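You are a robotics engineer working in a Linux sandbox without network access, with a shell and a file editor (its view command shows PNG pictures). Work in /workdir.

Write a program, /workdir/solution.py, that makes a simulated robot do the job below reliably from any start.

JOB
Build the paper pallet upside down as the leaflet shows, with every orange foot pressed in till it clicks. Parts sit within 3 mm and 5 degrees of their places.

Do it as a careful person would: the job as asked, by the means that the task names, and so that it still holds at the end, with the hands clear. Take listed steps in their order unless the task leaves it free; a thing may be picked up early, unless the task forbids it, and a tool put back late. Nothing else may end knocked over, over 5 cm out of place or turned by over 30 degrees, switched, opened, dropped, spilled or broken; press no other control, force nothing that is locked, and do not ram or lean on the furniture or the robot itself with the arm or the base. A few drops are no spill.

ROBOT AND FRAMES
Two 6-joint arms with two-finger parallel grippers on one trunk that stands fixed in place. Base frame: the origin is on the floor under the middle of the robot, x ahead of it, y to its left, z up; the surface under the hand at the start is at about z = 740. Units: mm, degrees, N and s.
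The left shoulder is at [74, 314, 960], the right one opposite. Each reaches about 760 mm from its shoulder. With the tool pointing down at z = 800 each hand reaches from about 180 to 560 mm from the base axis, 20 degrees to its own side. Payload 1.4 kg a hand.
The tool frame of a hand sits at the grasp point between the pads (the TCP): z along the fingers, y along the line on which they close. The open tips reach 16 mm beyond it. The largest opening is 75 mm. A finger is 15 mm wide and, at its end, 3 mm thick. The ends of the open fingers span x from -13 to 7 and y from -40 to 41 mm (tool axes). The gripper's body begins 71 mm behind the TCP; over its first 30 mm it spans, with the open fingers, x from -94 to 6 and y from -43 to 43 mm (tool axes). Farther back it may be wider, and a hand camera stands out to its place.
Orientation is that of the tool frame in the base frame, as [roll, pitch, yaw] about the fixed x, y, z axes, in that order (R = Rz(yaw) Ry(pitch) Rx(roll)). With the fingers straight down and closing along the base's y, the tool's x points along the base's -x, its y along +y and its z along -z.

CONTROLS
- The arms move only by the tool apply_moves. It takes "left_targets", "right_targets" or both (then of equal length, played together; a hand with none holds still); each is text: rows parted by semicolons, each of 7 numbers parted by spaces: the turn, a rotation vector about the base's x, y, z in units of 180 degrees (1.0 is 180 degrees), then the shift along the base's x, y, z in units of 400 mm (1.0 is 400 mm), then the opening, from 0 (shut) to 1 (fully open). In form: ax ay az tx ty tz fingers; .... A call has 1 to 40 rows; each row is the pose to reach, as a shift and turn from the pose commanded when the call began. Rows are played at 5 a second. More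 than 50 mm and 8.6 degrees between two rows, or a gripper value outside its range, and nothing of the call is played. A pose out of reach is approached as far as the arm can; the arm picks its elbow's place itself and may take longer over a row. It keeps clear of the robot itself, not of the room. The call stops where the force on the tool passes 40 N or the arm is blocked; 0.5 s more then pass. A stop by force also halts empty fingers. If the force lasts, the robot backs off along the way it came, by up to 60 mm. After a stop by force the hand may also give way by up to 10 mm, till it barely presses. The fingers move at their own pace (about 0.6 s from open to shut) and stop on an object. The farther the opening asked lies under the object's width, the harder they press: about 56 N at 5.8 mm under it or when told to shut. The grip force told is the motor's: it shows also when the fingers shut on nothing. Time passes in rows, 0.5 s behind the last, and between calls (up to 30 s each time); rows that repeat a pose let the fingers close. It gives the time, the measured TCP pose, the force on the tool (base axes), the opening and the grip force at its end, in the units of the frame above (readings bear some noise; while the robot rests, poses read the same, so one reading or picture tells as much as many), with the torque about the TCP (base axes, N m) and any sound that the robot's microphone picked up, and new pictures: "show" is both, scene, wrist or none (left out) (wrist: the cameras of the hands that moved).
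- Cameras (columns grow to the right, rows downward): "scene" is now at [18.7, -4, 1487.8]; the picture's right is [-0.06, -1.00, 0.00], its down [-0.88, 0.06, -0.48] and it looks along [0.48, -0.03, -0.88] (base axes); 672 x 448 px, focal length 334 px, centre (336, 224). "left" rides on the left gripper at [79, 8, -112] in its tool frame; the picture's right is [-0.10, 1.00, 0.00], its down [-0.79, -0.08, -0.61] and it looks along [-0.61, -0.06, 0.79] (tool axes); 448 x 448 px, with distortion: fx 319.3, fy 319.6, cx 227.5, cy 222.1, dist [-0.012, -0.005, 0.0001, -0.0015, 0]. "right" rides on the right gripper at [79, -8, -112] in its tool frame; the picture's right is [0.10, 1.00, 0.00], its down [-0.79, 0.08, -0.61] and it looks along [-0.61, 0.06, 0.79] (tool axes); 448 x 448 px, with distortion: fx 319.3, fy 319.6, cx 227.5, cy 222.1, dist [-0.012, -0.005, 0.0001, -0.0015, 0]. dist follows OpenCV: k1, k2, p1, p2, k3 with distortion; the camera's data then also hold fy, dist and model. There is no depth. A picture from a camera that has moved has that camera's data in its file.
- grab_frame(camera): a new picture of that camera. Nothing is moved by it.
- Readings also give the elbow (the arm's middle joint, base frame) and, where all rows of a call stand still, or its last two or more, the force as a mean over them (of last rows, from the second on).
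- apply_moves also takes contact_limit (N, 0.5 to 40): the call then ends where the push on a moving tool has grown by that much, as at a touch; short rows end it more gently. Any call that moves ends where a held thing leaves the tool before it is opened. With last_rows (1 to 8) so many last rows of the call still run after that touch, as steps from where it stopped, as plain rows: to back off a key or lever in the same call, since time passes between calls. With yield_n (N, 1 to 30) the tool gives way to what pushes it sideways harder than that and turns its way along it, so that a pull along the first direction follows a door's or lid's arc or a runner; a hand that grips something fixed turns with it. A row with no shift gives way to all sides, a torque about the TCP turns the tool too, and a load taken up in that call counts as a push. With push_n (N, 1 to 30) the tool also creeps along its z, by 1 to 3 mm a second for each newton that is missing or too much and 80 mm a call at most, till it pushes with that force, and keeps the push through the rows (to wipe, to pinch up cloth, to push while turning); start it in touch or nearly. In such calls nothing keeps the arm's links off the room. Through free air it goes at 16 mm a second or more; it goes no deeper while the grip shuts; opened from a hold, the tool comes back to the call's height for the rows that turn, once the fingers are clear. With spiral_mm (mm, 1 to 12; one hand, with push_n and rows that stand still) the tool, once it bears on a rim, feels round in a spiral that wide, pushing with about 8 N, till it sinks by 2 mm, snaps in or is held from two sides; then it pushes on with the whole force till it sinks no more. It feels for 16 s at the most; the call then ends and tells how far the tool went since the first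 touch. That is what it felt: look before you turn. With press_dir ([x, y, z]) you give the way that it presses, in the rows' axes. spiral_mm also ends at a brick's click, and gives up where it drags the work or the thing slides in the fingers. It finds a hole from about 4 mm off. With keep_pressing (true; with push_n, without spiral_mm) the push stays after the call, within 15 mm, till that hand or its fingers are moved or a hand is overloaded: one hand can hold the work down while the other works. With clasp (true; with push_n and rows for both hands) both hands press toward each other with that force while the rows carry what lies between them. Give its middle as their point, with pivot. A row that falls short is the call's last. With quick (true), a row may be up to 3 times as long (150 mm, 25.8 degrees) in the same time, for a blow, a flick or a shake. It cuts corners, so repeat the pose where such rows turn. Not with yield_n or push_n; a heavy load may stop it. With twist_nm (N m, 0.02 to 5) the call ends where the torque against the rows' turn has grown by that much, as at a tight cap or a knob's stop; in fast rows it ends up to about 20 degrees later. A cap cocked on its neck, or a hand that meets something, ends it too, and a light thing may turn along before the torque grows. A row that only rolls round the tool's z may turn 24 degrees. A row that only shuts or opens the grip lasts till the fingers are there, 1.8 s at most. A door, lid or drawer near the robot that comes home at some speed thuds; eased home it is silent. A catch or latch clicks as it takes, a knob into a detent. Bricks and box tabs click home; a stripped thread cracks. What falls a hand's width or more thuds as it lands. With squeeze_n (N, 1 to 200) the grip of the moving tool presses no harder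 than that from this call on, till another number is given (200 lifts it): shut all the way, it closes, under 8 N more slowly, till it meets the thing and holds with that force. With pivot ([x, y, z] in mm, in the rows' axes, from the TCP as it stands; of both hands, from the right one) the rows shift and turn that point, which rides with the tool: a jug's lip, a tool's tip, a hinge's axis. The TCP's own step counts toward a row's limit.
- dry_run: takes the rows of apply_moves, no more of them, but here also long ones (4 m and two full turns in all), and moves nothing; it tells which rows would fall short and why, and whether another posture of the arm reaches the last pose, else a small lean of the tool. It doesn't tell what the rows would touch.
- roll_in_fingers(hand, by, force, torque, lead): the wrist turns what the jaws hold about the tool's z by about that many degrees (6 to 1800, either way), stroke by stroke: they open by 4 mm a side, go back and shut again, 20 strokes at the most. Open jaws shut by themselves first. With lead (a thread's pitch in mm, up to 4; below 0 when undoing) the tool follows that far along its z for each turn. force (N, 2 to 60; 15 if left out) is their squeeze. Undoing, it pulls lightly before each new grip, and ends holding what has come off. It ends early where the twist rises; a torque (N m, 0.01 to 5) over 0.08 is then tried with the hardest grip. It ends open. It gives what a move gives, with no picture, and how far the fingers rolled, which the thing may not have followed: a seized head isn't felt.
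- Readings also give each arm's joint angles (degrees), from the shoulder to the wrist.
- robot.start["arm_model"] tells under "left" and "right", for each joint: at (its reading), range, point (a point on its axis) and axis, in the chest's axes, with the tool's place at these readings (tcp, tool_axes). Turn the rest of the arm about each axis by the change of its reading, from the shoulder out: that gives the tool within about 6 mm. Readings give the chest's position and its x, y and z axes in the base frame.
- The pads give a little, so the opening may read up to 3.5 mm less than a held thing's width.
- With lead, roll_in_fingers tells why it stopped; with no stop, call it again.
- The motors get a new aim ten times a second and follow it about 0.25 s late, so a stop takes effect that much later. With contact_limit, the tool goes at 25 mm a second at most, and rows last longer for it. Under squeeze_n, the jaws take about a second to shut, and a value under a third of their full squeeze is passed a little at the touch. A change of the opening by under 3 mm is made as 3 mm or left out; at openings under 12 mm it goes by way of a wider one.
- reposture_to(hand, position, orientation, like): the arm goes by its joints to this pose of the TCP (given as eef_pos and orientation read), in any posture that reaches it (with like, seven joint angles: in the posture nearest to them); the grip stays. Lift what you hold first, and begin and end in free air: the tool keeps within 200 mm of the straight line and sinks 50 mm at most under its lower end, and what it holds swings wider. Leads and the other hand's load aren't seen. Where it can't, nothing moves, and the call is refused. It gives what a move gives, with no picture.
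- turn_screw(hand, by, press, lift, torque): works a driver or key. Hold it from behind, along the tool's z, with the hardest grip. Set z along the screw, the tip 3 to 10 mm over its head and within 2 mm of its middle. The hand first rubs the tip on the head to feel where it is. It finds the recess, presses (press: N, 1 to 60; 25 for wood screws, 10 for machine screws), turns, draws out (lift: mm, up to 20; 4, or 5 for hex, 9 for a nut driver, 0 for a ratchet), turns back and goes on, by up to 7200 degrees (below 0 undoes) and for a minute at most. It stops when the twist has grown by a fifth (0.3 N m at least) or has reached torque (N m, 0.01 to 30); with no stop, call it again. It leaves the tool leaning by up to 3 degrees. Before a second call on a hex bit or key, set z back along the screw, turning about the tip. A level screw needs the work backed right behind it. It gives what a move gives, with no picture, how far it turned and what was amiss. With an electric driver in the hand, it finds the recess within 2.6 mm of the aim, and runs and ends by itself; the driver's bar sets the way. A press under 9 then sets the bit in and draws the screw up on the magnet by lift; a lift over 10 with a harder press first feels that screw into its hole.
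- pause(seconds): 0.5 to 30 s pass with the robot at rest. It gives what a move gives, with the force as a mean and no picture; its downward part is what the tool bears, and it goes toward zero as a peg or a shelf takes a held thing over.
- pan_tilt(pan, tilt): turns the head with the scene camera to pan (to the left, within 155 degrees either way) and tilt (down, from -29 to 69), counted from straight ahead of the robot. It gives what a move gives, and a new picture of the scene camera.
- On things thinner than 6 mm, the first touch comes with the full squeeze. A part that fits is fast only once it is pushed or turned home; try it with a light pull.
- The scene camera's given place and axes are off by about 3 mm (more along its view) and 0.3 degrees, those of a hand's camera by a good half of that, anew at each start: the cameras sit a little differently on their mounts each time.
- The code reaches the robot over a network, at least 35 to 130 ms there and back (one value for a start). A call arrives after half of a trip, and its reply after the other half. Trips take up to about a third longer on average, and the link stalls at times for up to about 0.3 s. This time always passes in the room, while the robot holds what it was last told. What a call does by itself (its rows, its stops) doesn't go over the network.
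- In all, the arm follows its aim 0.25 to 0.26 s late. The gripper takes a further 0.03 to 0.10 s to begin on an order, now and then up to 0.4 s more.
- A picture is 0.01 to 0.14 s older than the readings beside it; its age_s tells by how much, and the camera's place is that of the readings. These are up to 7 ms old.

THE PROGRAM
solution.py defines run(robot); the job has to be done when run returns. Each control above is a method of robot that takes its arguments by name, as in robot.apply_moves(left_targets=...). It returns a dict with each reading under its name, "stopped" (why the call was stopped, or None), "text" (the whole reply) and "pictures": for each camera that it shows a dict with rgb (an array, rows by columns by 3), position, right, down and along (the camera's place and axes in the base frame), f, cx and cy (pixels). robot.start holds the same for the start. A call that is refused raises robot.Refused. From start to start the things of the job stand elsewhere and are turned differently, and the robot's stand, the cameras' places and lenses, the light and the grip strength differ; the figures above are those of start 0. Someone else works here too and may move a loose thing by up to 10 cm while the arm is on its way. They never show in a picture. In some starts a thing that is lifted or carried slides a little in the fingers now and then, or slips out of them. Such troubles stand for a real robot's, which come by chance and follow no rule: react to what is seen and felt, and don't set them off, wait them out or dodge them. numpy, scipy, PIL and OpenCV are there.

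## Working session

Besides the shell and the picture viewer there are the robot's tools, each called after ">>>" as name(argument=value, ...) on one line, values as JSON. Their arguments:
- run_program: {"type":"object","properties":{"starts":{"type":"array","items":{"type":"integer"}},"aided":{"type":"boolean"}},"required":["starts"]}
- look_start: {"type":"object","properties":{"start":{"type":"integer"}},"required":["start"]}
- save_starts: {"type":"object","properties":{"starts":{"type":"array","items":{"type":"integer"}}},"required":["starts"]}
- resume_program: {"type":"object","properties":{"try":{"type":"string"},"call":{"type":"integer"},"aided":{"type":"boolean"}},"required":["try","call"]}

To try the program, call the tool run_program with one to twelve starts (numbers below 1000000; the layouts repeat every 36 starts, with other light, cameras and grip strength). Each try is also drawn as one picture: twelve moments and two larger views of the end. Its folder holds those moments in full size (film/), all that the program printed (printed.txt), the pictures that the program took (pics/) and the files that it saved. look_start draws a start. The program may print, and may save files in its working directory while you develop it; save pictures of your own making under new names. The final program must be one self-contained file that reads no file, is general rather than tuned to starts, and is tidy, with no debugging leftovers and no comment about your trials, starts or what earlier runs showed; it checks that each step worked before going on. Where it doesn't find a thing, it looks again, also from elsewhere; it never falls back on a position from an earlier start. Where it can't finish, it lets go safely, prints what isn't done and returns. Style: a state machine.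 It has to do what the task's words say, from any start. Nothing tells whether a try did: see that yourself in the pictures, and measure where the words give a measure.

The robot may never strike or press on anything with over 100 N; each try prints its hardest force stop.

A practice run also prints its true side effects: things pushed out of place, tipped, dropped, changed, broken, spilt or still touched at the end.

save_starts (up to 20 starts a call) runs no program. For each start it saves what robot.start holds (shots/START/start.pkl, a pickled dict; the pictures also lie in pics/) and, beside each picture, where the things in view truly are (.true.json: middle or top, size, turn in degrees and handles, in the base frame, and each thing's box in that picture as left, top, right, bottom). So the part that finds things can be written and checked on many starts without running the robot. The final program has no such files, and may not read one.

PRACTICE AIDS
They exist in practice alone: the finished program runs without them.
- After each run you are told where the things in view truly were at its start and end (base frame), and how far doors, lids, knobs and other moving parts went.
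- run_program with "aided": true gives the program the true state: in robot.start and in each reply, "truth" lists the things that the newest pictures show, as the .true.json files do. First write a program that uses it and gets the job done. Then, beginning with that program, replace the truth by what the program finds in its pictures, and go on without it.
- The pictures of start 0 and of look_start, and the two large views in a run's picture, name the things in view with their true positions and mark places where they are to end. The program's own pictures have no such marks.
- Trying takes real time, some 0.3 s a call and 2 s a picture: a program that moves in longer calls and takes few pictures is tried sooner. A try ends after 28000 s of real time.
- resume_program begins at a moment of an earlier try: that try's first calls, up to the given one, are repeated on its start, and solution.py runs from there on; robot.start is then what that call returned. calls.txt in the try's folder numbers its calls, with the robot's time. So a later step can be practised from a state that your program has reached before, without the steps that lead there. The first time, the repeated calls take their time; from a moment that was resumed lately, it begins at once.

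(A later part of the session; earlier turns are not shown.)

View /workdir/dev/a.png

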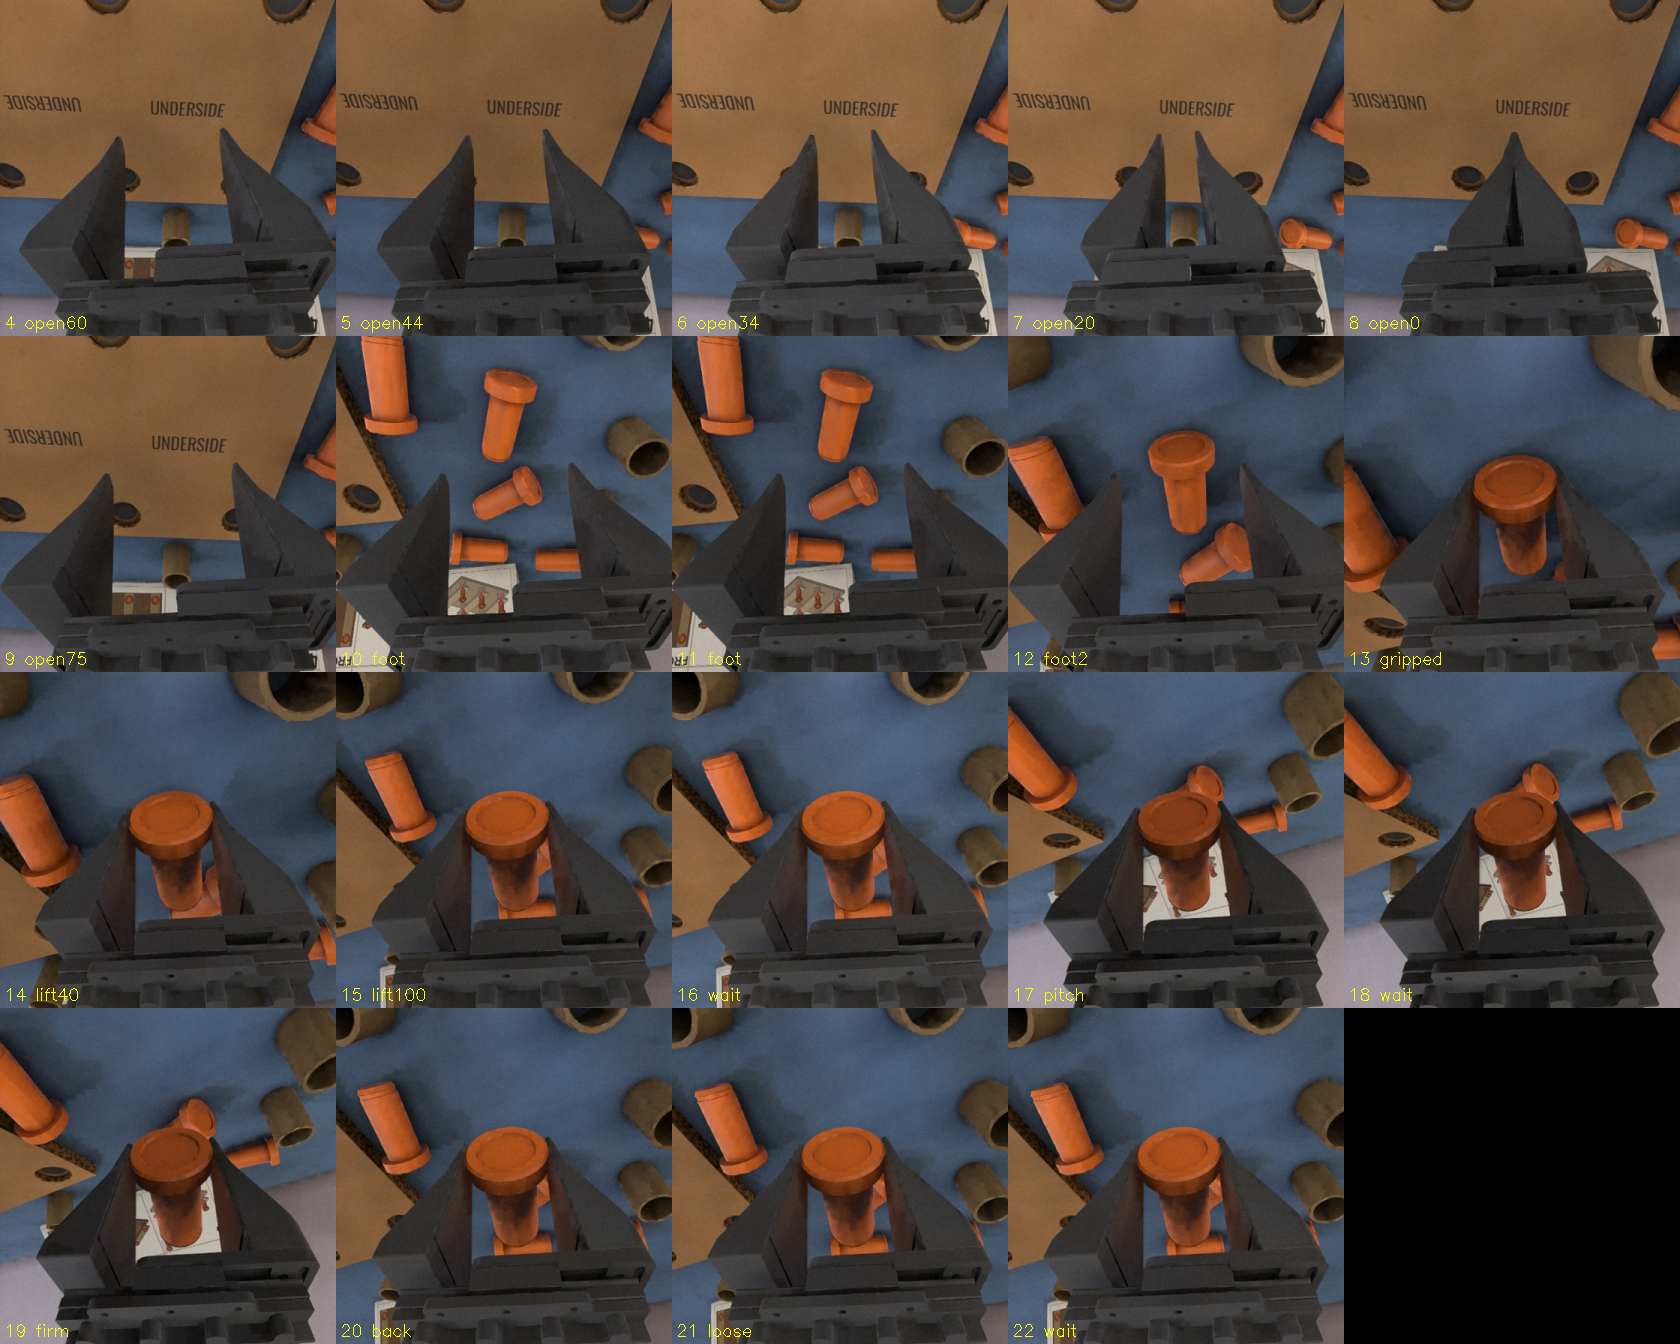

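```bash
cd /workdir && ls -la . src dev runs && cat src/a_geom.py src/b_arm.py
```

```text
.:
total 72
drwxr-xr-x  8 agent agent  4096 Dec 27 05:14 .
drwxr-xr-x 22 root  root   4096 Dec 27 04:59 ..
drwxr-xr-x  2 agent agent  4096 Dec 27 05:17 dev
drwxr-xr-x  2 agent agent  4096 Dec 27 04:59 pics
drwxr-xr-x  9 agent agent  4096 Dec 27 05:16 runs
drwxr-xr-x 38 agent agent  4096 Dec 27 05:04 shots
-rw-r--r--  1 agent agent 37790 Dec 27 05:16 solution.py
drwxr-xr-x  2 agent agent  4096 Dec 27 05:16 src
drwxr-xr-x  3 agent agent  4096 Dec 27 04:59 start0

dev:
total 17484
drwxr-xr-x 2 agent agent    4096 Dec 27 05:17 .
drwxr-xr-x 8 agent agent    4096 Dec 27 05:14 ..
-rw-r--r-- 1 agent agent 2960429 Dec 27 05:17 a.png
-rw-r--r-- 1 agent agent     433 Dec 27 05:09 a1.py
-rw-r--r-- 1 agent agent 1065107 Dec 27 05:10 b.png
-rw-r--r-- 1 agent agent    1851 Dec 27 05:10 c0.py
-rw-r--r-- 1 agent agent 1801700 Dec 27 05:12 cal1.pkl
-rw-r--r-- 1 agent agent    1049 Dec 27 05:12 cal1.py
-rw-r--r-- 1 agent agent    3180 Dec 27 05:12 cal2.py
-rw-r--r-- 1 agent agent    2612 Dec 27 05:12 cal3.py
-rw-r--r-- 1 agent agent     907 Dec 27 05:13 cal4.py
-rw-r--r-- 1 agent agent    1436 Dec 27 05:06 e1.py
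-rw-r--r-- 1 agent agent    1569 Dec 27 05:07 e2.py
-rw-r--r-- 1 agent agent    2004 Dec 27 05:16 e3.py
-rw-r--r-- 1 agent agent    1075 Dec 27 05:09 g0.py
-rw-r--r-- 1 agent agent    1742 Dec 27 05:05 k0.py
-rw-r--r-- 1 agent agent    3928 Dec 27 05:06 lib0.py
-rw-r--r-- 1 agent agent 3734727 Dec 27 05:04 m0.png
-rw-r--r-- 1 agent agent 3661200 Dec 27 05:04 m1.png
-rw-r--r-- 1 agent agent 3685058 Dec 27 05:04 m2.png
-rw-r--r-- 1 agent agent     949 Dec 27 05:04 mont.py
-rw-r--r-- 1 agent agent  454236 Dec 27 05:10 sd_left.png
-rw-r--r-- 1 agent agent  453735 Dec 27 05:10 sd_right.png
-rw-r--r-- 1 agent agent     650 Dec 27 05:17 sheet.py
-rw-r--r-- 1 agent agent    5304 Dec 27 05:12 v0.py
-rw-r--r-- 1 agent agent    3612 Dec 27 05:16 x0.py

runs:
total 36
drwxr-xr-x 9 agent agent 4096 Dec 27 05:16 .
drwxr-xr-x 8 agent agent 4096 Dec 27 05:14 ..
drwxr-xr-x 3 agent agent 4096 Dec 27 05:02 002_start1
drwxr-xr-x 4 agent agent 4096 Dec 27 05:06 004_start6
drwxr-xr-x 4 agent agent 4096 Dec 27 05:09 005_start13
drwxr-xr-x 4 agent agent 4096 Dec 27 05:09 005_start6
drwxr-xr-x 4 agent agent 4096 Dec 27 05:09 005_start9
drwxr-xr-x 4 agent agent 4096 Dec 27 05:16 006_start6
drwxr-xr-x 4 agent agent 4096 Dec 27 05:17 007_start6

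src:
total 48
drwxr-xr-x 2 agent agent  4096 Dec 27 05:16 .
drwxr-xr-x 8 agent agent  4096 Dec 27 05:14 ..
-rw-r--r-- 1 agent agent  4609 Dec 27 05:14 a_geom.py
-rw-r--r-- 1 agent agent  8538 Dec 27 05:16 b_arm.py
-rw-r--r-- 1 agent agent  7126 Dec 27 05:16 c_parts.py
-rw-r--r-- 1 agent agent 11901 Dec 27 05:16 d_view.py
import math

import cv2
import numpy as np
from scipy.spatial.transform import Rotation

UP = np.array([0.0, 0.0, 1.0])


# ---------------------------------------------------------------- geometry
# Poses are 4 x 4 matrices; lengths are in mm and angles in degrees.

def unit(v):
    v = np.asarray(v, float)
    return v / np.maximum(np.linalg.norm(v, axis=-1, keepdims=True), 1e-9)


def rot_x(a):
    c, s = math.cos(math.radians(a)), math.sin(math.radians(a))
    return np.array([[1.0, 0, 0], [0, c, -s], [0, s, c]])


def rot_y(a):
    c, s = math.cos(math.radians(a)), math.sin(math.radians(a))
    return np.array([[c, 0, s], [0, 1.0, 0], [-s, 0, c]])


def rot_z(a):
    c, s = math.cos(math.radians(a)), math.sin(math.radians(a))
    return np.array([[c, -s, 0], [s, c, 0], [0, 0, 1.0]])


def rot(vector):
    return cv2.Rodrigues(np.radians(np.asarray(vector, float)))[0]


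def turn_of(matrix):
    return Rotation.from_matrix(matrix[:3, :3]).as_rotvec(degrees=True)


def pose(place=(0, 0, 0), turn=None):
    out = np.eye(4)
    out[:3, 3] = place
    if turn is not None:
        out[:3, :3] = turn
    return out


def inverse(T):
    return pose(-T[:3, :3].T @ T[:3, 3], T[:3, :3].T)


def carry(T, points):
    return np.asarray(points, float) @ T[:3, :3].T + T[:3, 3]


def shifted(T, by):
    return pose(T[:3, 3] + by, T[:3, :3])


def nudged(T, twist):
    """T shifted and turned about its origin, both in the outer frame's axes."""
    return pose(T[:3, 3] + twist[:3], rot(twist[3:]) @ T[:3, :3])


def twist_between(start, end):
    return np.r_[end[:3, 3] - start[:3, 3], turn_of(end[:3, :3] @ start[:3, :3].T)]


def angle_between(a, b):
    return math.degrees(math.acos(min(1.0, max(-1.0, float(unit(a) @ unit(b))))))


def heading(v):
    return math.degrees(math.atan2(v[1], v[0]))


def swing(a, b):
    """The least turn that takes direction a to direction b."""
    return rot(unit(np.cross(a, b)) * angle_between(a, b))


# -------------------------------------------------------------- kinematics

SIDES = {"left": 1, "right": -1}
JOINT_LOW = np.array([-148.0, -88, 2, -88, 2, -118])
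JOINT_HIGH = np.array([173.0, 118, 175, 88, 178, 118])
SHOULDER_OUT, UPPER_ARM, FOREARM, WRIST = 20.0, 264.0, np.array([-60.0, 0, 245]), 73.75
TCP_FROM_WRIST = np.array([44.0, 0, 166.57])
FOREARM_LENGTH = float(np.linalg.norm(FOREARM))
FOREARM_BEND = math.degrees(math.atan2(-FOREARM[0], FOREARM[2]))


def arm_base(side):
    return np.array([60.0, 300.0 * SIDES[side], 960.0])


def arm_chain(side, q):
    """The tool's pose and the places of shoulder, elbow and both wrist joints."""
    sign = SIDES[side]
    plane = rot_z(-sign * q[0])
    shoulder = arm_base(side) + plane[:, 0] * SHOULDER_OUT
    elbow = shoulder + plane @ rot_y(q[1])[:, 2] * UPPER_ARM
    pitch = elbow + plane @ rot_y(q[1] + q[2]) @ FOREARM
    turn = plane @ rot_y(q[1] + q[2] + q[3])
    wrist = pitch + turn[:, 2] * WRIST
    turn = turn @ rot_x(-sign * (q[4] - 90)) @ rot_z(-sign * q[5])
    return pose(wrist + turn @ TCP_FROM_WRIST, turn), np.array([shoulder, elbow, pitch, wrist])


def forward(side, q):
    return arm_chain(side, q)[0]


def backward(side, T):
    """Joint angles, elbow up, for a tool pose or a stack of them; NaN beyond reach."""
    sign = SIDES[side]
    R = T[..., :3, :3]
    wrist = T[..., :3, 3] - R @ TCP_FROM_WRIST - arm_base(side)
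    azimuth = np.arctan2(wrist[..., 1], wrist[..., 0])
    c, s = np.cos(azimuth), np.sin(azimuth)
    across = R[..., 1, :] * c[..., None] - R[..., 0, :] * s[..., None]
    pitch = np.arctan2(R[..., 0, 2] * c + R[..., 1, 2] * s, R[..., 2, 2]) % (2 * np.pi)
    out = np.hypot(wrist[..., 0], wrist[..., 1]) - SHOULDER_OUT - WRIST * np.sin(pitch)
    up = wrist[..., 2] - WRIST * np.cos(pitch)
    k = (out ** 2 + up ** 2 - UPPER_ARM ** 2 - FOREARM_LENGTH ** 2) / (2 * UPPER_ARM * FOREARM_LENGTH)
    elbow = np.arccos(np.where(np.abs(k) <= 1, k, np.nan))
    shoulder = np.arctan2(out, up) - np.arctan2(FOREARM_LENGTH * np.sin(elbow), UPPER_ARM + FOREARM_LENGTH * k)
    elbow = elbow + math.radians(FOREARM_BEND)
    return np.degrees(np.stack([-sign * azimuth, shoulder, elbow, pitch - shoulder - elbow,
                                np.pi / 2 + sign * np.arcsin(np.clip(across[..., 2], -1, 1)),
                                -sign * np.arctan2(across[..., 0], across[..., 1])], axis=-1))


def joint_room(q):
    """Degrees left to the nearest joint stop or to a stretched elbow."""
    room = np.minimum(q - JOINT_LOW, JOINT_HIGH - q).min(axis=-1)
    return np.nan_to_num(np.minimum(room, q[..., 2] - FOREARM_BEND - 8), nan=-99.0)


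# --------------------------------------------------------------------- arm

class Calibration:
    """Kalman filter on how the true tool pose differs from the one that is read.

    State: joint offsets (6), passing joint errors (6), base shift and tilt (6),
    tool shift and turn (6) and sag of shoulder, elbow and wrist (3).
    """

    PASSING = slice(6, 12)
    SPREAD = np.r_[1, 1.5, 2, 2, 2, 3, [0.18] * 6, 6, 6, 3, 0.3, 0.3, 0.01, 2, 2, 2, 0.3, 0.3, 0.01, 1, 1, 0.7]
    BACKLASH = np.array([0.17, 0.07, 0.07, 0.09, 0.09, 0.09])

    def __init__(self, side):
        self.side = side
        self.x = np.zeros(len(self.SPREAD))
        self.P = np.diag(self.SPREAD ** 2)

    def _joint_errors(self, q, way, x):
        sag = np.sin(np.radians(np.cumsum(q[1:4]) - [0, FOREARM_BEND, 0]))
        return x[:6] + x[self.PASSING] - self.BACKLASH * way + np.r_[0, x[24:27] * sag, 0, 0]

    def _frames(self, x):
        base = pose(arm_base(self.side))
        return nudged(base, x[12:18]) @ inverse(base), nudged(np.eye(4), x[18:24])

    def tool(self, q, way=0, x=None):
        """True tool pose at the readings q, reached with the joints moving that way."""
        x = self.x if x is None else x
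        base, tool = self._frames(x)
        return base @ forward(self.side, q + self._joint_errors(q, way, x)) @ tool

    def joints(self, T):
        """The readings at which the tool truly has the pose T (or a stack of poses)."""
        base, tool = self._frames(self.x)
        true = backward(self.side, inverse(base) @ T @ inverse(tool))
        sag = np.sin(np.radians(np.cumsum(true[..., 1:4], axis=-1) - [0, FOREARM_BEND, 0]))
        q = true - self.x[:6] - self.x[self.PASSING]
        q[..., 1:4] -= self.x[24:27] * sag
        return q

    def travelled(self, by):
        keep = np.ones(len(self.x))
        keep[self.PASSING] = np.exp(-np.abs(by).max() / 40 - np.minimum(np.abs(by), 1) * 0.1)
        self.x *= keep
        self.P = self.P * np.outer(keep, keep) + np.diag((1 - keep ** 2) * self.SPREAD ** 2)

    def _slope(self, q, way):
        here = self.tool(q, way)
        steps = np.eye(len(self.x)) * 0.01
        return np.array([twist_between(here, self.tool(q, way, self.x + s)) for s in steps]).T / 0.01

    def doubt(self, q, way):
        slope = self._slope(q, way)
        return slope @ self.P @ slope.T

    def learn(self, q, way, seen, doubt_after):
        """Takes in a tool pose and its covariance that were fitted from the present doubt."""
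        slope = self._slope(q, way)
        before = slope @ self.P @ slope.T
        gain = self.P @ slope.T @ np.linalg.inv(before)
        for _ in range(3):
            self.x = self.x + gain @ twist_between(self.tool(q, way), seen)
        self.P = self.P - gain @ (before - doubt_after) @ gain.T


class Arm:
    """Moves one arm by true tool poses, leading each joint by what its friction holds back."""

    def __init__(self, link, side):
        self.link, self.side = link, side
        self.calibration = Calibration(side)
        self.q = self._read_joints()
        self.aim = self.q.copy()
        self.aim_known = False
        self.way = np.zeros(6)
        self.bias = np.array([0, -0.2, -0.1, -0.1, 0, 0])
        self.drag = np.array([0.4, 1.2, 1.0, 0.8, 0.7, 0.65])
        self.opening = 1.0
        self.held = None

    def _read_joints(self):
        return np.delete(np.array(self.link.reply[self.side + "_joint angles"], float), 2)

    def refresh(self):
        """Takes the joints from the pose reading, which is finer than the joint readings."""
        read = self._read_joints()
        fine = backward(self.side, self.read_pose())
        q = np.clip(fine, read - 0.06, read + 0.06) if np.all(np.abs(fine - read) < 1) else read
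        self.calibration.travelled(np.where(np.abs(q - self.q) > 0.1, q - self.q, 0))
        self.way = np.clip(self.way + (q - self.q) / 0.2, -1, 1)
        self.q = q

    def read_pose(self):
        reply = self.link.reply
        turn = Rotation.from_euler("xyz", reply[self.side + "_orientation"], degrees=True)
        return pose(reply[self.side + "_eef_pos"], turn.as_matrix())

    @property
    def tool(self):
        return self.calibration.tool(self.q, self.way)

    @property
    def width(self):
        return self.link.reply[self.side + "_width"]

    @property
    def force(self):
        return np.array(self.link.reply[self.side + "_force"])

    def _rows_between(self, last, aim):
        count = 1
        while True:
            rows = [last + (aim - last) * k / count for k in range(count + 1)]
            poses = [forward(self.side, row) for row in rows]
            steps = np.array([twist_between(a, b) for a, b in zip(poses, poses[1:])])
            excess = max(np.linalg.norm(steps[:, :3], axis=1).max() / 48, np.linalg.norm(steps[:, 3:], axis=1).max() / 8.4)
            if excess <= 1:
                return rows[1:]
            count = max(count + 1, int(count * excess))

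    def play(self, aims, **options):
        """Plays joint aims as rows; tells whether they all were played."""
        rows = [row for last, aim in zip([self.aim] + list(aims), aims) for row in self._rows_between(last, aim)]
        for first in range(0, len(rows), 40):
            batch, origin = rows[first:first + 40], forward(self.side, self.aim)
            steps = [twist_between(origin, forward(self.side, aim)) for aim in batch]
            text = "; ".join(" ".join("%.5f" % v for v in (*s[3:] / 180, *s[:3] / 400, self.opening)) for s in steps)
            reply = self.link.call("apply_moves", **{self.side + "_targets": text}, **options)
            self.aim = batch[-1]
            cut = reply["stopped"] or any("out of reach" in key for key in reply)
            if cut or "push_n" in options:
                self.aim, self.aim_known = self.q + self.bias, False
            if cut:
                return False
        return True

    def follow(self, path, rest=0, **options):
        """Leads the joints through these angles, each by its friction in the way that it goes."""
        play = self.calibration.BACKLASH
        aims, last, way = [], self.q - play * self.way, self.way * 0.6
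        for q in path:
            moving = np.abs(q - last) > 0.08
            way, last = np.where(moving, np.sign(q - last), way), np.where(moving, q, last)
            aims.append(np.clip(last + self.bias + way * (self.drag + play), JOINT_LOW + 0.3, JOINT_HIGH - 0.3))
        return self.play(aims + aims[-1:] * rest, **options) and (way, last + way * play)

    def learn_lag(self, way, wanted):
        """Learns from where the joints came to rest in free air."""
        if not self.aim_known:
            self.aim, self.aim_known = self.q + self.bias + way * self.drag, True
            return
        miss = np.where(np.abs(way) == 1, np.clip(wanted - self.q, -1, 1), 0)
        self.bias += 0.5 * miss
        self.drag = np.clip(self.drag + 0.15 * way * miss, 0.15, 2.2)

    def line(self, goal, step=12.0, start=None):
        """Joint angles along the straight way to a tool pose, or None if it is out of reach."""
        start = self.tool if start is None else start
        twist = twist_between(start, goal)
        count = int(max(np.linalg.norm(twist[:3]) / step, np.linalg.norm(twist[3:]) / step * 4)) + 1
        path = self.calibration.joints(np.array([nudged(start, twist * k / count) for k in range(1, count + 1)]))
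        return None if np.isnan(path).any() else list(path)

    def glide(self, goal, step=12.0, rest=1, **options):
        """Goes straight to a tool pose through free air."""
        path = self.line(goal, step)
        done = path and self.follow(path, rest, **options)
        if done and rest:
            self.learn_lag(*done)
        return bool(done)

    def settle(self, goal, point=(0, 0, 0), within=0.8, tries=4):
        """Corrects till a point that rides with the tool is where the goal pose has it."""
        for _ in range(tries):
            if np.linalg.norm(carry(goal, point) - carry(self.tool, point)) < within:
                return True
            if not self.glide(goal):
                return False
        return np.linalg.norm(carry(goal, point) - carry(self.tool, point)) < within

    def swing_to(self, q):
        done = self.follow([q], rest=3)
        if done:
            self.learn_lag(*done)
        return bool(done)

    def grip(self, opening, rows=1, **options):
        self.opening = min(1.0, opening / 75.0)
        return self.play([self.aim] * rows, **options)
```

```bash
cd /workdir && cat src/c_parts.py src/d_view.py
```

```text
# ------------------------------------------------------------------- parts
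# Each part's frame lies in its middle. Solids are (half sizes, centre height, round).

TABLE = 740.0
CORE_RADIUS, CORE_BORE, CORE_HALF = 22.0, 18.0, 30.0
SHAFT_RADIUS, FLANGE_RADIUS, FOOT_HALF, FLANGE_UNDER = 17.0, 24.0, 41.0, 29.0
DECK_HALF, RUNNER_HALF = np.array([200.0, 150, 10]), np.array([150.0, 29, 8])
COLUMNS, HOLE_OUT = (-160.0, 0.0, 160.0), 110.0
RECESS_DEPTH, RECESS_RADIUS, DISC_RADIUS = 10.0, 23.0, 16.3
RUNNER_HOLE, RUNNER_WEB = 18.0, 8.0

SOLIDS = {
    "deck": [(DECK_HALF, 0.0, False)],
    "runner": [(RUNNER_HALF, 0.0, False)],
    "core": [(np.array([CORE_RADIUS, CORE_RADIUS, CORE_HALF]), 0.0, True)],
    "foot": [(np.array([SHAFT_RADIUS, SHAFT_RADIUS, 35.0]), -6.0, True),
             (np.array([FLANGE_RADIUS, FLANGE_RADIUS, 6.0]), 35.0, True)],
}

# Kinds of edge, by what tells their inner side from their outer side.
WARM, BRIGHT, DISC, ORANGE, PALE, TUBE = range(6)


def circle(centre, radius, count, kind, inward=False):
    angle = (np.arange(count) + 0.5) * 2 * np.pi / count
    out = np.c_[np.cos(angle), np.sin(angle), np.zeros(count)]
    return np.c_[centre + radius * out, np.cross(UP, out), -out if inward else out, np.full(count, kind)]


def segment(start, end, outward, spacing, kind):
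    start, end = np.asarray(start, float), np.asarray(end, float)
    count = max(2, int(np.linalg.norm(end - start) / spacing))
    along = (np.arange(count)[:, None] + 0.5) / count
    return np.c_[start + (end - start) * along, np.tile(np.r_[unit(end - start), unit(outward), kind], (count, 1))]


def rays_hit(solids, eye, points, grow=0.0, reach=1.0):
    """Which rays from the eye meet the solids within `reach` times the way to their point."""
    way = points - eye
    way = np.where(np.abs(way) < 1e-6, 1e-6, way)
    hit = np.zeros(len(points), bool)
    for half, height, is_round in solids:
        origin = eye - [0, 0, height]
        a, b = (-half - grow - origin) / way, (half + grow - origin) / way
        near, far = np.minimum(a, b).max(axis=1), np.maximum(a, b).min(axis=1)
        if is_round:
            square = (way[:, :2] ** 2).sum(axis=1)
            middle = -(way[:, :2] @ origin[:2]) / square
            room = middle ** 2 - (origin[:2] @ origin[:2] - (half[0] + grow) ** 2) / square
            span = np.sqrt(np.maximum(room, 0))
            near, far = np.maximum(near, middle - span), np.minimum(far, middle + span)
        hit |= (near < far) & (far > 0) & (near < reach)
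    return hit


class Part:
    """A thing on the table: its kind, its pose and the solids that it fills."""

    def __init__(self, kind, at, solids=None):
        self.kind, self.at = kind, at
        self.solids = solids or SOLIDS[kind]

    def moved(self, at):
        return Part(self.kind, at, self.solids)

    @property
    def place(self):
        return self.at[:3, 3]

    @property
    def axis(self):
        return self.at[:3, 2]

    def distance(self, points):
        """Signed distance of points from the part's surface."""
        local = (points - self.place) @ self.at[:3, :3]
        best = np.inf
        for half, height, is_round in self.solids:
            gap = np.abs(local - [0, 0, height]) - half
            if is_round:
                gap = np.stack([np.hypot(local[..., 0], local[..., 1]) - half[0], gap[..., 2]], axis=-1)
            best = np.minimum(best, np.linalg.norm(np.maximum(gap, 0), axis=-1) + np.minimum(gap.max(axis=-1), 0))
        return best

    def hides(self, eye, points, grow=1.5, reach=1.0):
        back = inverse(self.at)
        return rays_hit(self.solids, carry(back, eye), carry(back, points), grow, reach)

    def edges(self, eye):
        """Points, directions, outward normals and kinds of the edges seen from the eye."""
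        local_eye = carry(inverse(self.at), eye)
        rows = getattr(self, "_%s_edges" % self.kind)(local_eye)
        turn = self.at[:3, :3].T
        points, along = carry(self.at, rows[:, :3]), rows[:, 3:6] @ turn
        normal = unit(np.cross(points - eye, along))
        normal *= np.where((normal * (rows[:, 6:9] @ turn)).sum(axis=1) < 0, -1, 1)[:, None]
        return points, along, normal, rows[:, 9].astype(int)

    @staticmethod
    def _board_edges(half, eye, spacing, free_kind):
        rows = []
        for out in np.array([[1.0, 0, 0], [-1, 0, 0], [0, 1, 0], [0, -1, 0]]):
            middle, run = (out + UP) * half, np.cross(UP, out) * (half - 3)
            wall_seen = (eye - middle) @ out > 0.1 * abs(eye[2])
            rows.append(segment(middle - run, middle + run, out, spacing, BRIGHT if wall_seen else free_kind))
        return rows

    def _deck_edges(self, eye):
        rows = self._board_edges(DECK_HALF, eye, 10, WARM)
        for hole in [np.array([x, y, DECK_HALF[2]]) for x in COLUMNS for y in (-HOLE_OUT, HOLE_OUT)]:
            disc = circle(hole - RECESS_DEPTH * UP, DISC_RADIUS, 24, DISC, inward=True)
            at_mouth = disc[:, :3] + (eye - disc[:, :3]) * RECESS_DEPTH / (eye[2] - disc[0, 2])
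            rows.append(disc[np.linalg.norm(at_mouth - hole, axis=1) < RECESS_RADIUS - 1.5])
        return np.vstack(rows)

    def _runner_edges(self, eye):
        rows = self._board_edges(RUNNER_HALF, eye, 6, PALE)
        for x in (-HOLE_OUT, HOLE_OUT):
            rim = circle(np.array([x, 0, RUNNER_HALF[2]]), RUNNER_HOLE + 1, 24, PALE, inward=True)
            rows.append(rim)
        return np.vstack(rows)

    def _outline(self, eye, rims, tubes, kind):
        """The outline of a round part with these rims (height, radius) and walls (from, to, radius)."""
        rows = [circle(height * UP, radius, 32, kind) for height, radius in rims]
        away = max(np.hypot(eye[0], eye[1]), 1e-6)
        for low, high, radius in tubes:
            if away > radius + 1:
                for sense in (-1, 1):
                    out = rot_z(heading(eye) + sense * math.degrees(math.acos(radius / away)))[:, 0]
                    rows.append(segment(radius * out + low * UP, radius * out + high * UP, out, 4, kind))
        rows = np.vstack(rows)
        normal = unit(np.cross(rows[:, :3] - eye, rows[:, 3:6]))
        normal *= np.sign((normal * (rows[:, :3] - np.clip(rows[:, 2:3], -25, 35) * UP)).sum(axis=1))[:, None]
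        rows[:, 6:9] = normal
        return rows[~rays_hit(self.solids, eye, rows[:, :3] + 1.4 * normal, reach=np.inf)]

    def _core_edges(self, eye):
        rows = [self._outline(eye, [(-CORE_HALF, CORE_RADIUS), (CORE_HALF, CORE_RADIUS)],
                              [(-CORE_HALF, CORE_HALF, CORE_RADIUS)], TUBE)]
        if abs(eye[2]) - CORE_HALF > 0.3 * np.hypot(eye[0], eye[1]):
            rows.append(circle(np.sign(eye[2]) * CORE_HALF * UP, CORE_BORE, 28, BRIGHT, inward=True))
        return np.vstack(rows)

    def _foot_edges(self, eye):
        rims = [(-FOOT_HALF, SHAFT_RADIUS - 1.5), (FLANGE_UNDER, FLANGE_RADIUS), (FOOT_HALF - 1, FLANGE_RADIUS - 0.3)]
        tubes = [(-FOOT_HALF + 4, FLANGE_UNDER, SHAFT_RADIUS), (FLANGE_UNDER, FOOT_HALF - 1, FLANGE_RADIUS)]
        return self._outline(eye, rims, tubes, ORANGE)


# ---------------------------------------------------------------- pictures

class View:
    """A picture with its camera's lens and pose, and its colours made independent of brightness."""

    def __init__(self, picture):
        axes = np.array([picture["right"], picture["down"], picture["along"]], float).T
        self.camera = pose(picture["position"], Rotation.from_matrix(axes).as_matrix())
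        self.focus = float(picture["f"])
        self.lens = np.array([[self.focus, 0, picture["cx"]], [0, picture.get("fy", self.focus), picture["cy"]], [0, 0, 1]])
        self.bend = np.array(picture.get("dist", np.zeros(5)), float)
        self.rgb = cv2.GaussianBlur(np.asarray(picture["rgb"], np.float32), (0, 0), 0.6)
        self.free = np.zeros(self.rgb.shape[:2], np.uint8)
        self.free[2:-2, 2:-2] = 1
        log = np.log(self.rgb + 6)
        self.warmth = log[..., 0] - log[..., 2]
        self.redness = log[..., 0] - log[..., 1]
        self.light = log[..., 1]

    @property
    def eye(self):
        return self.camera[:3, 3]

    def pixels(self, points):
        local = (points - self.eye) @ self.camera[:3, :3]
        depth = np.maximum(local[..., 2], 1)
        x, y = np.clip(local[..., 0] / depth, -2, 2), np.clip(local[..., 1] / depth, -2, 2)
        k1, k2, p1, p2, k3 = self.bend
        r = x * x + y * y
        scale = 1 + r * (k1 + r * (k2 + r * k3))
        bent = np.stack([x * scale + 2 * p1 * x * y + p2 * (r + 2 * x * x),
                         y * scale + 2 * p2 * x * y + p1 * (r + 2 * y * y)], axis=-1)
        return bent * np.diag(self.lens)[:2] + self.lens[:2, 2]

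    def rays(self, pixels):
        flat = cv2.undistortPoints(np.asarray(pixels, float).reshape(-1, 1, 2), self.lens, self.bend)[:, 0]
        return unit(np.c_[flat, np.ones(len(flat))]) @ self.camera[:3, :3].T

    def on_level(self, pixels, height):
        rays = self.rays(pixels)
        return self.eye + rays * ((height - self.eye[2]) / np.minimum(rays[:, 2], -0.05))[:, None]

    @staticmethod
    def sample(plane, pixels, mode=cv2.INTER_LINEAR):
        grid = np.ascontiguousarray(pixels if pixels.ndim == 3 else pixels[None], np.float32)
        values = cv2.remap(plane, grid, None, mode)
        return values if pixels.ndim == 3 else values[0]

    def sees(self, pixels):
        return self.sample(self.free, pixels, cv2.INTER_NEAREST) > 0

    def edge_offsets(self, points, normals, kinds, reach):
        """Seeks each edge across its run. Gives which were found, and how far outward they lie, in pixels."""
        at = self.pixels(points)
        out = unit(self.pixels(points + 0.1 * normals) - at)
        steps = np.arange(-reach - 2.5, reach + 2.6, 0.5)
        line = at[:, None] + out[:, None] * steps[:, None]
        beside = np.c_[-out[:, 1], out[:, 0]][:, None]
        profile = sum(self.sample(self.rgb, line + k * beside) for k in (-1, 0, 1)) / 3
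        free = self.sees(line)
        inner = (profile[:, :-10] + profile[:, 1:-9] + profile[:, 2:-8] + profile[:, 3:-7]) / 4
        outer = (profile[:, 7:-3] + profile[:, 8:-2] + profile[:, 9:-1] + profile[:, 10:]) / 4
        score = edge_scores(np.log(inner + 6), np.log(outer + 6), kinds) * (free[:, :-10] & free[:, 10:])
        best = (score * (1 - 0.4 * (steps[5:-5] / reach) ** 2)).argmax(axis=1)
        each = np.arange(len(points))
        slope = ((profile[:, :-2] - profile[:, 2:]) * (inner - outer)[each, best][:, None]).sum(axis=2)
        near = best[:, None] + 4 + np.arange(-3, 4)
        weight = np.maximum(slope[each[:, None], near], 0) ** 2 + 1e-9
        offset = (weight * steps[1:-1][near]).sum(axis=1) / weight.sum(axis=1)
        found = self.rays(at + out * offset[:, None])
        return score[each, best] > 0.12, self.focus * (found * normals).sum(axis=1)


def ramp(value, low, high):
    return np.clip((value - low) / (high - low), 0, 1)


def edge_scores(inner, outer, kinds):
    """How well the step between two log colours suits each kind of edge."""
    step = inner - outer
    warmer, redder, brighter = step[..., 0] - step[..., 2], step[..., 0] - step[..., 1], step[..., 1]
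    warmth, redness = inner[..., 0] - inner[..., 2], inner[..., 0] - inner[..., 1]
    card = ramp(warmth, 0.1, 0.3) * ramp(redness, 0.62, 0.5)
    choices = {
        WARM: card * (0.8 * warmer + 0.3 * step[..., 0]),
        BRIGHT: card * brighter,
        DISC: card * warmer,
        ORANGE: ramp(redness, 0.35, 0.5) * 1.5 * redder,
        PALE: card * (0.8 * brighter + 0.25 * step[..., 0]),
        TUBE: card * np.maximum(warmer, 0.6 * np.abs(brighter) + np.abs(redder)),
    }
    return np.choose(kinds[:, None], [choices[kind] for kind in range(6)])


class Freedom:
    """A way in which parts may lie off their assumed poses: twists about a centre, scaled to one sigma."""

    def __init__(self, parts, centre, twists):
        self.parts, self.centre, self.twists = parts, np.array(centre, float), np.array(twists, float).reshape(-1, 6).T

    @classmethod
    def level(cls, parts, shift, turn, lift=0.0, tilt=0.0):
        spread = np.diag([shift, shift, lift, tilt, tilt, turn])
        return cls(parts, parts[0].place, spread[np.diag(spread) > 0])

    def motion(self, amounts):
        return nudged(pose(self.centre), self.twists @ amounts) @ pose(-self.centre)

    def velocities(self, points):
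        turns = np.radians(self.twists[3:].T)
        return self.twists[:3].T + np.cross(turns, (points - self.centre)[:, None])


class Fit:
    """Fits the edges of parts to a picture. A freedom whose parts are None belongs to the camera."""

    EDGE_NOISE = 0.8

    def __init__(self, view, parts, freedoms, screens=()):
        self.view, self.parts, self.freedoms, self.screens = view, parts, freedoms, list(screens)
        self.first_camera = view.camera.copy()
        self.first_poses = [part.at.copy() for part in parts]
        ends = np.cumsum([0] + [f.twists.shape[1] for f in freedoms])
        self.spans = [slice(a, b) for a, b in zip(ends, ends[1:])]
        self.amounts = np.zeros(ends[-1])
        self.doubt = np.eye(ends[-1])
        self.shown, self.matched = np.zeros(len(parts)), np.zeros(len(parts))

    def apply(self, amounts):
        self.amounts = amounts
        self.view.camera = self.first_camera
        for part, at in zip(self.parts, self.first_poses):
            part.at = at
        for freedom, span in list(zip(self.freedoms, self.spans))[::-1]:
            motion = freedom.motion(amounts[span])
            if freedom.parts is None:
                self.view.camera = motion @ self.view.camera
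            for part in freedom.parts or ():
                part.at = motion @ part.at

    def undo(self):
        self.apply(np.zeros(len(self.amounts)))

    def visible_edges(self):
        """Edge points in sight with their normals, kinds, parts' numbers and velocities per freedom."""
        eye, found = self.view.eye, []
        for number, part in enumerate(self.parts):
            points, _, normals, kinds = part.edges(eye)
            keep = self.view.sees(self.view.pixels(points)) if len(points) else np.zeros(0, bool)
            if not keep.any():
                continue
            points, normals, kinds = points[keep], normals[keep], kinds[keep]
            keep = np.ones(len(points), bool)
            for other in self.parts + self.screens:
                if other is not part:
                    alike = other.kind == part.kind and part.kind != "runner"
                    keep &= ~other.hides(eye, points, -0.5 if other.kind == "deck" else 1.5, np.inf if alike else 0.985)
            speeds = np.zeros((len(points), len(self.amounts), 3))
            for freedom, span in zip(self.freedoms, self.spans):
                if freedom.parts is None:
                    speeds[:, span] = -freedom.velocities(points)
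                elif part in freedom.parts:
                    speeds[:, span] = freedom.velocities(points)
            found.append([a[keep] for a in (points, normals, kinds, np.full(len(points), number), speeds)])
        if sum(len(f[0]) for f in found) < 6:
            return None
        return [np.concatenate(column) for column in zip(*found)]

    def search(self, blur=3.0, rounds=6):
        """Finds the rough match from far off, by the colours on either side of the edges."""
        view, random = self.view, np.random.default_rng(0)
        planes = np.dstack([ramp(view.warmth, 0.15, 0.45) * ramp(view.redness, 0.62, 0.5), ramp(view.redness, 0.45, 0.6),
                            0.7 * view.light]).astype(np.float32)
        weights = {WARM: (1, 0, 0.2), BRIGHT: (0.3, 0, 0.8), DISC: (1, 0, 0), ORANGE: (0, 1, 0),
                   PALE: (0.5, 0, 0.8), TUBE: (1, 0, 0)}
        weights = np.array([weights[kind] for kind in range(6)], np.float32)
        best = self.amounts[None] + random.normal(size=(900, len(self.amounts)))
        best[0] = self.amounts
        for round_ in range(rounds):
            edges = self.visible_edges()
            if edges is None:
                return self
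            points, normals, kinds, _, speeds = edges
            width = max(1.0, blur * 0.8 ** round_)
            soft = cv2.GaussianBlur(planes, (0, 0), width * 0.7)
            out = unit(view.pixels(points + 0.1 * normals) - view.pixels(points)) * (width + 0.5)
            at = view.pixels(points + np.tensordot(best - self.amounts, speeds, (1, 1)))
            step = ((view.sample(soft, at - out) - view.sample(soft, at + out)) * weights[kinds]).sum(axis=2)
            score = (np.clip(step, -0.3, 0.7) * (view.sees(at - out) & view.sees(at + out))).sum(axis=1)
            best = best[np.argsort(0.25 * (best ** 2).sum(axis=1) - score)[:16]]
            self.apply(best[0])
            picks = random.integers(0, 16, (3, 250))
            best = np.vstack([best, best[picks[0]] + 0.6 * (best[picks[1]] - best[picks[2]])
                              + random.normal(size=(250, len(self.amounts))) * 0.25 * 0.6 ** round_])
        return self

    def refine(self, reaches=(6, 4, 3, 2, 2)):
        """Robust least squares on the edges found within these numbers of pixels."""
        prior = np.eye(len(self.amounts))
        for reach in reaches:
            edges = self.visible_edges()
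            if edges is None:
                self.shown[:], self.matched[:], self.doubt = 0, 0, prior
                break
            points, normals, kinds, owners, speeds = edges
            found, offsets = self.view.edge_offsets(points, normals, kinds, reach)
            scale = self.view.focus / np.linalg.norm(points - self.view.eye, axis=1)
            slopes = (speeds * normals[:, None]).sum(axis=2) * scale[:, None]
            step = np.zeros(len(self.amounts))
            for width in (reach, reach * 0.6, reach * 0.4, max(reach * 0.3, 1.0)):
                weight = found / (1 + ((offsets - slopes @ step) / width) ** 2) ** 2 / self.EDGE_NOISE ** 2
                self.doubt = np.linalg.inv(slopes.T @ (slopes * weight[:, None]) + prior)
                step = self.doubt @ (slopes.T @ (weight * offsets) - self.amounts)
            self.apply(self.amounts + step)
            good = found & (np.abs(offsets - slopes @ step) < 1.0)
            self.shown = np.bincount(owners, minlength=len(self.parts))
            self.matched = np.bincount(owners, good, len(self.parts))
            self.debug = (points, normals, kinds, owners, found, offsets - slopes @ step)
        return self

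    def share(self, part):
        """The share of the part's visible edges that were matched."""
        number = self.parts.index(part)
        return self.matched[number] / max(self.shown[number], 8)

    def count(self, part):
        return self.matched[self.parts.index(part)]

    def covariance(self, freedom):
        span = self.spans[self.freedoms.index(freedom)]
        return freedom.twists @ self.doubt[span, span] @ freedom.twists.T
```

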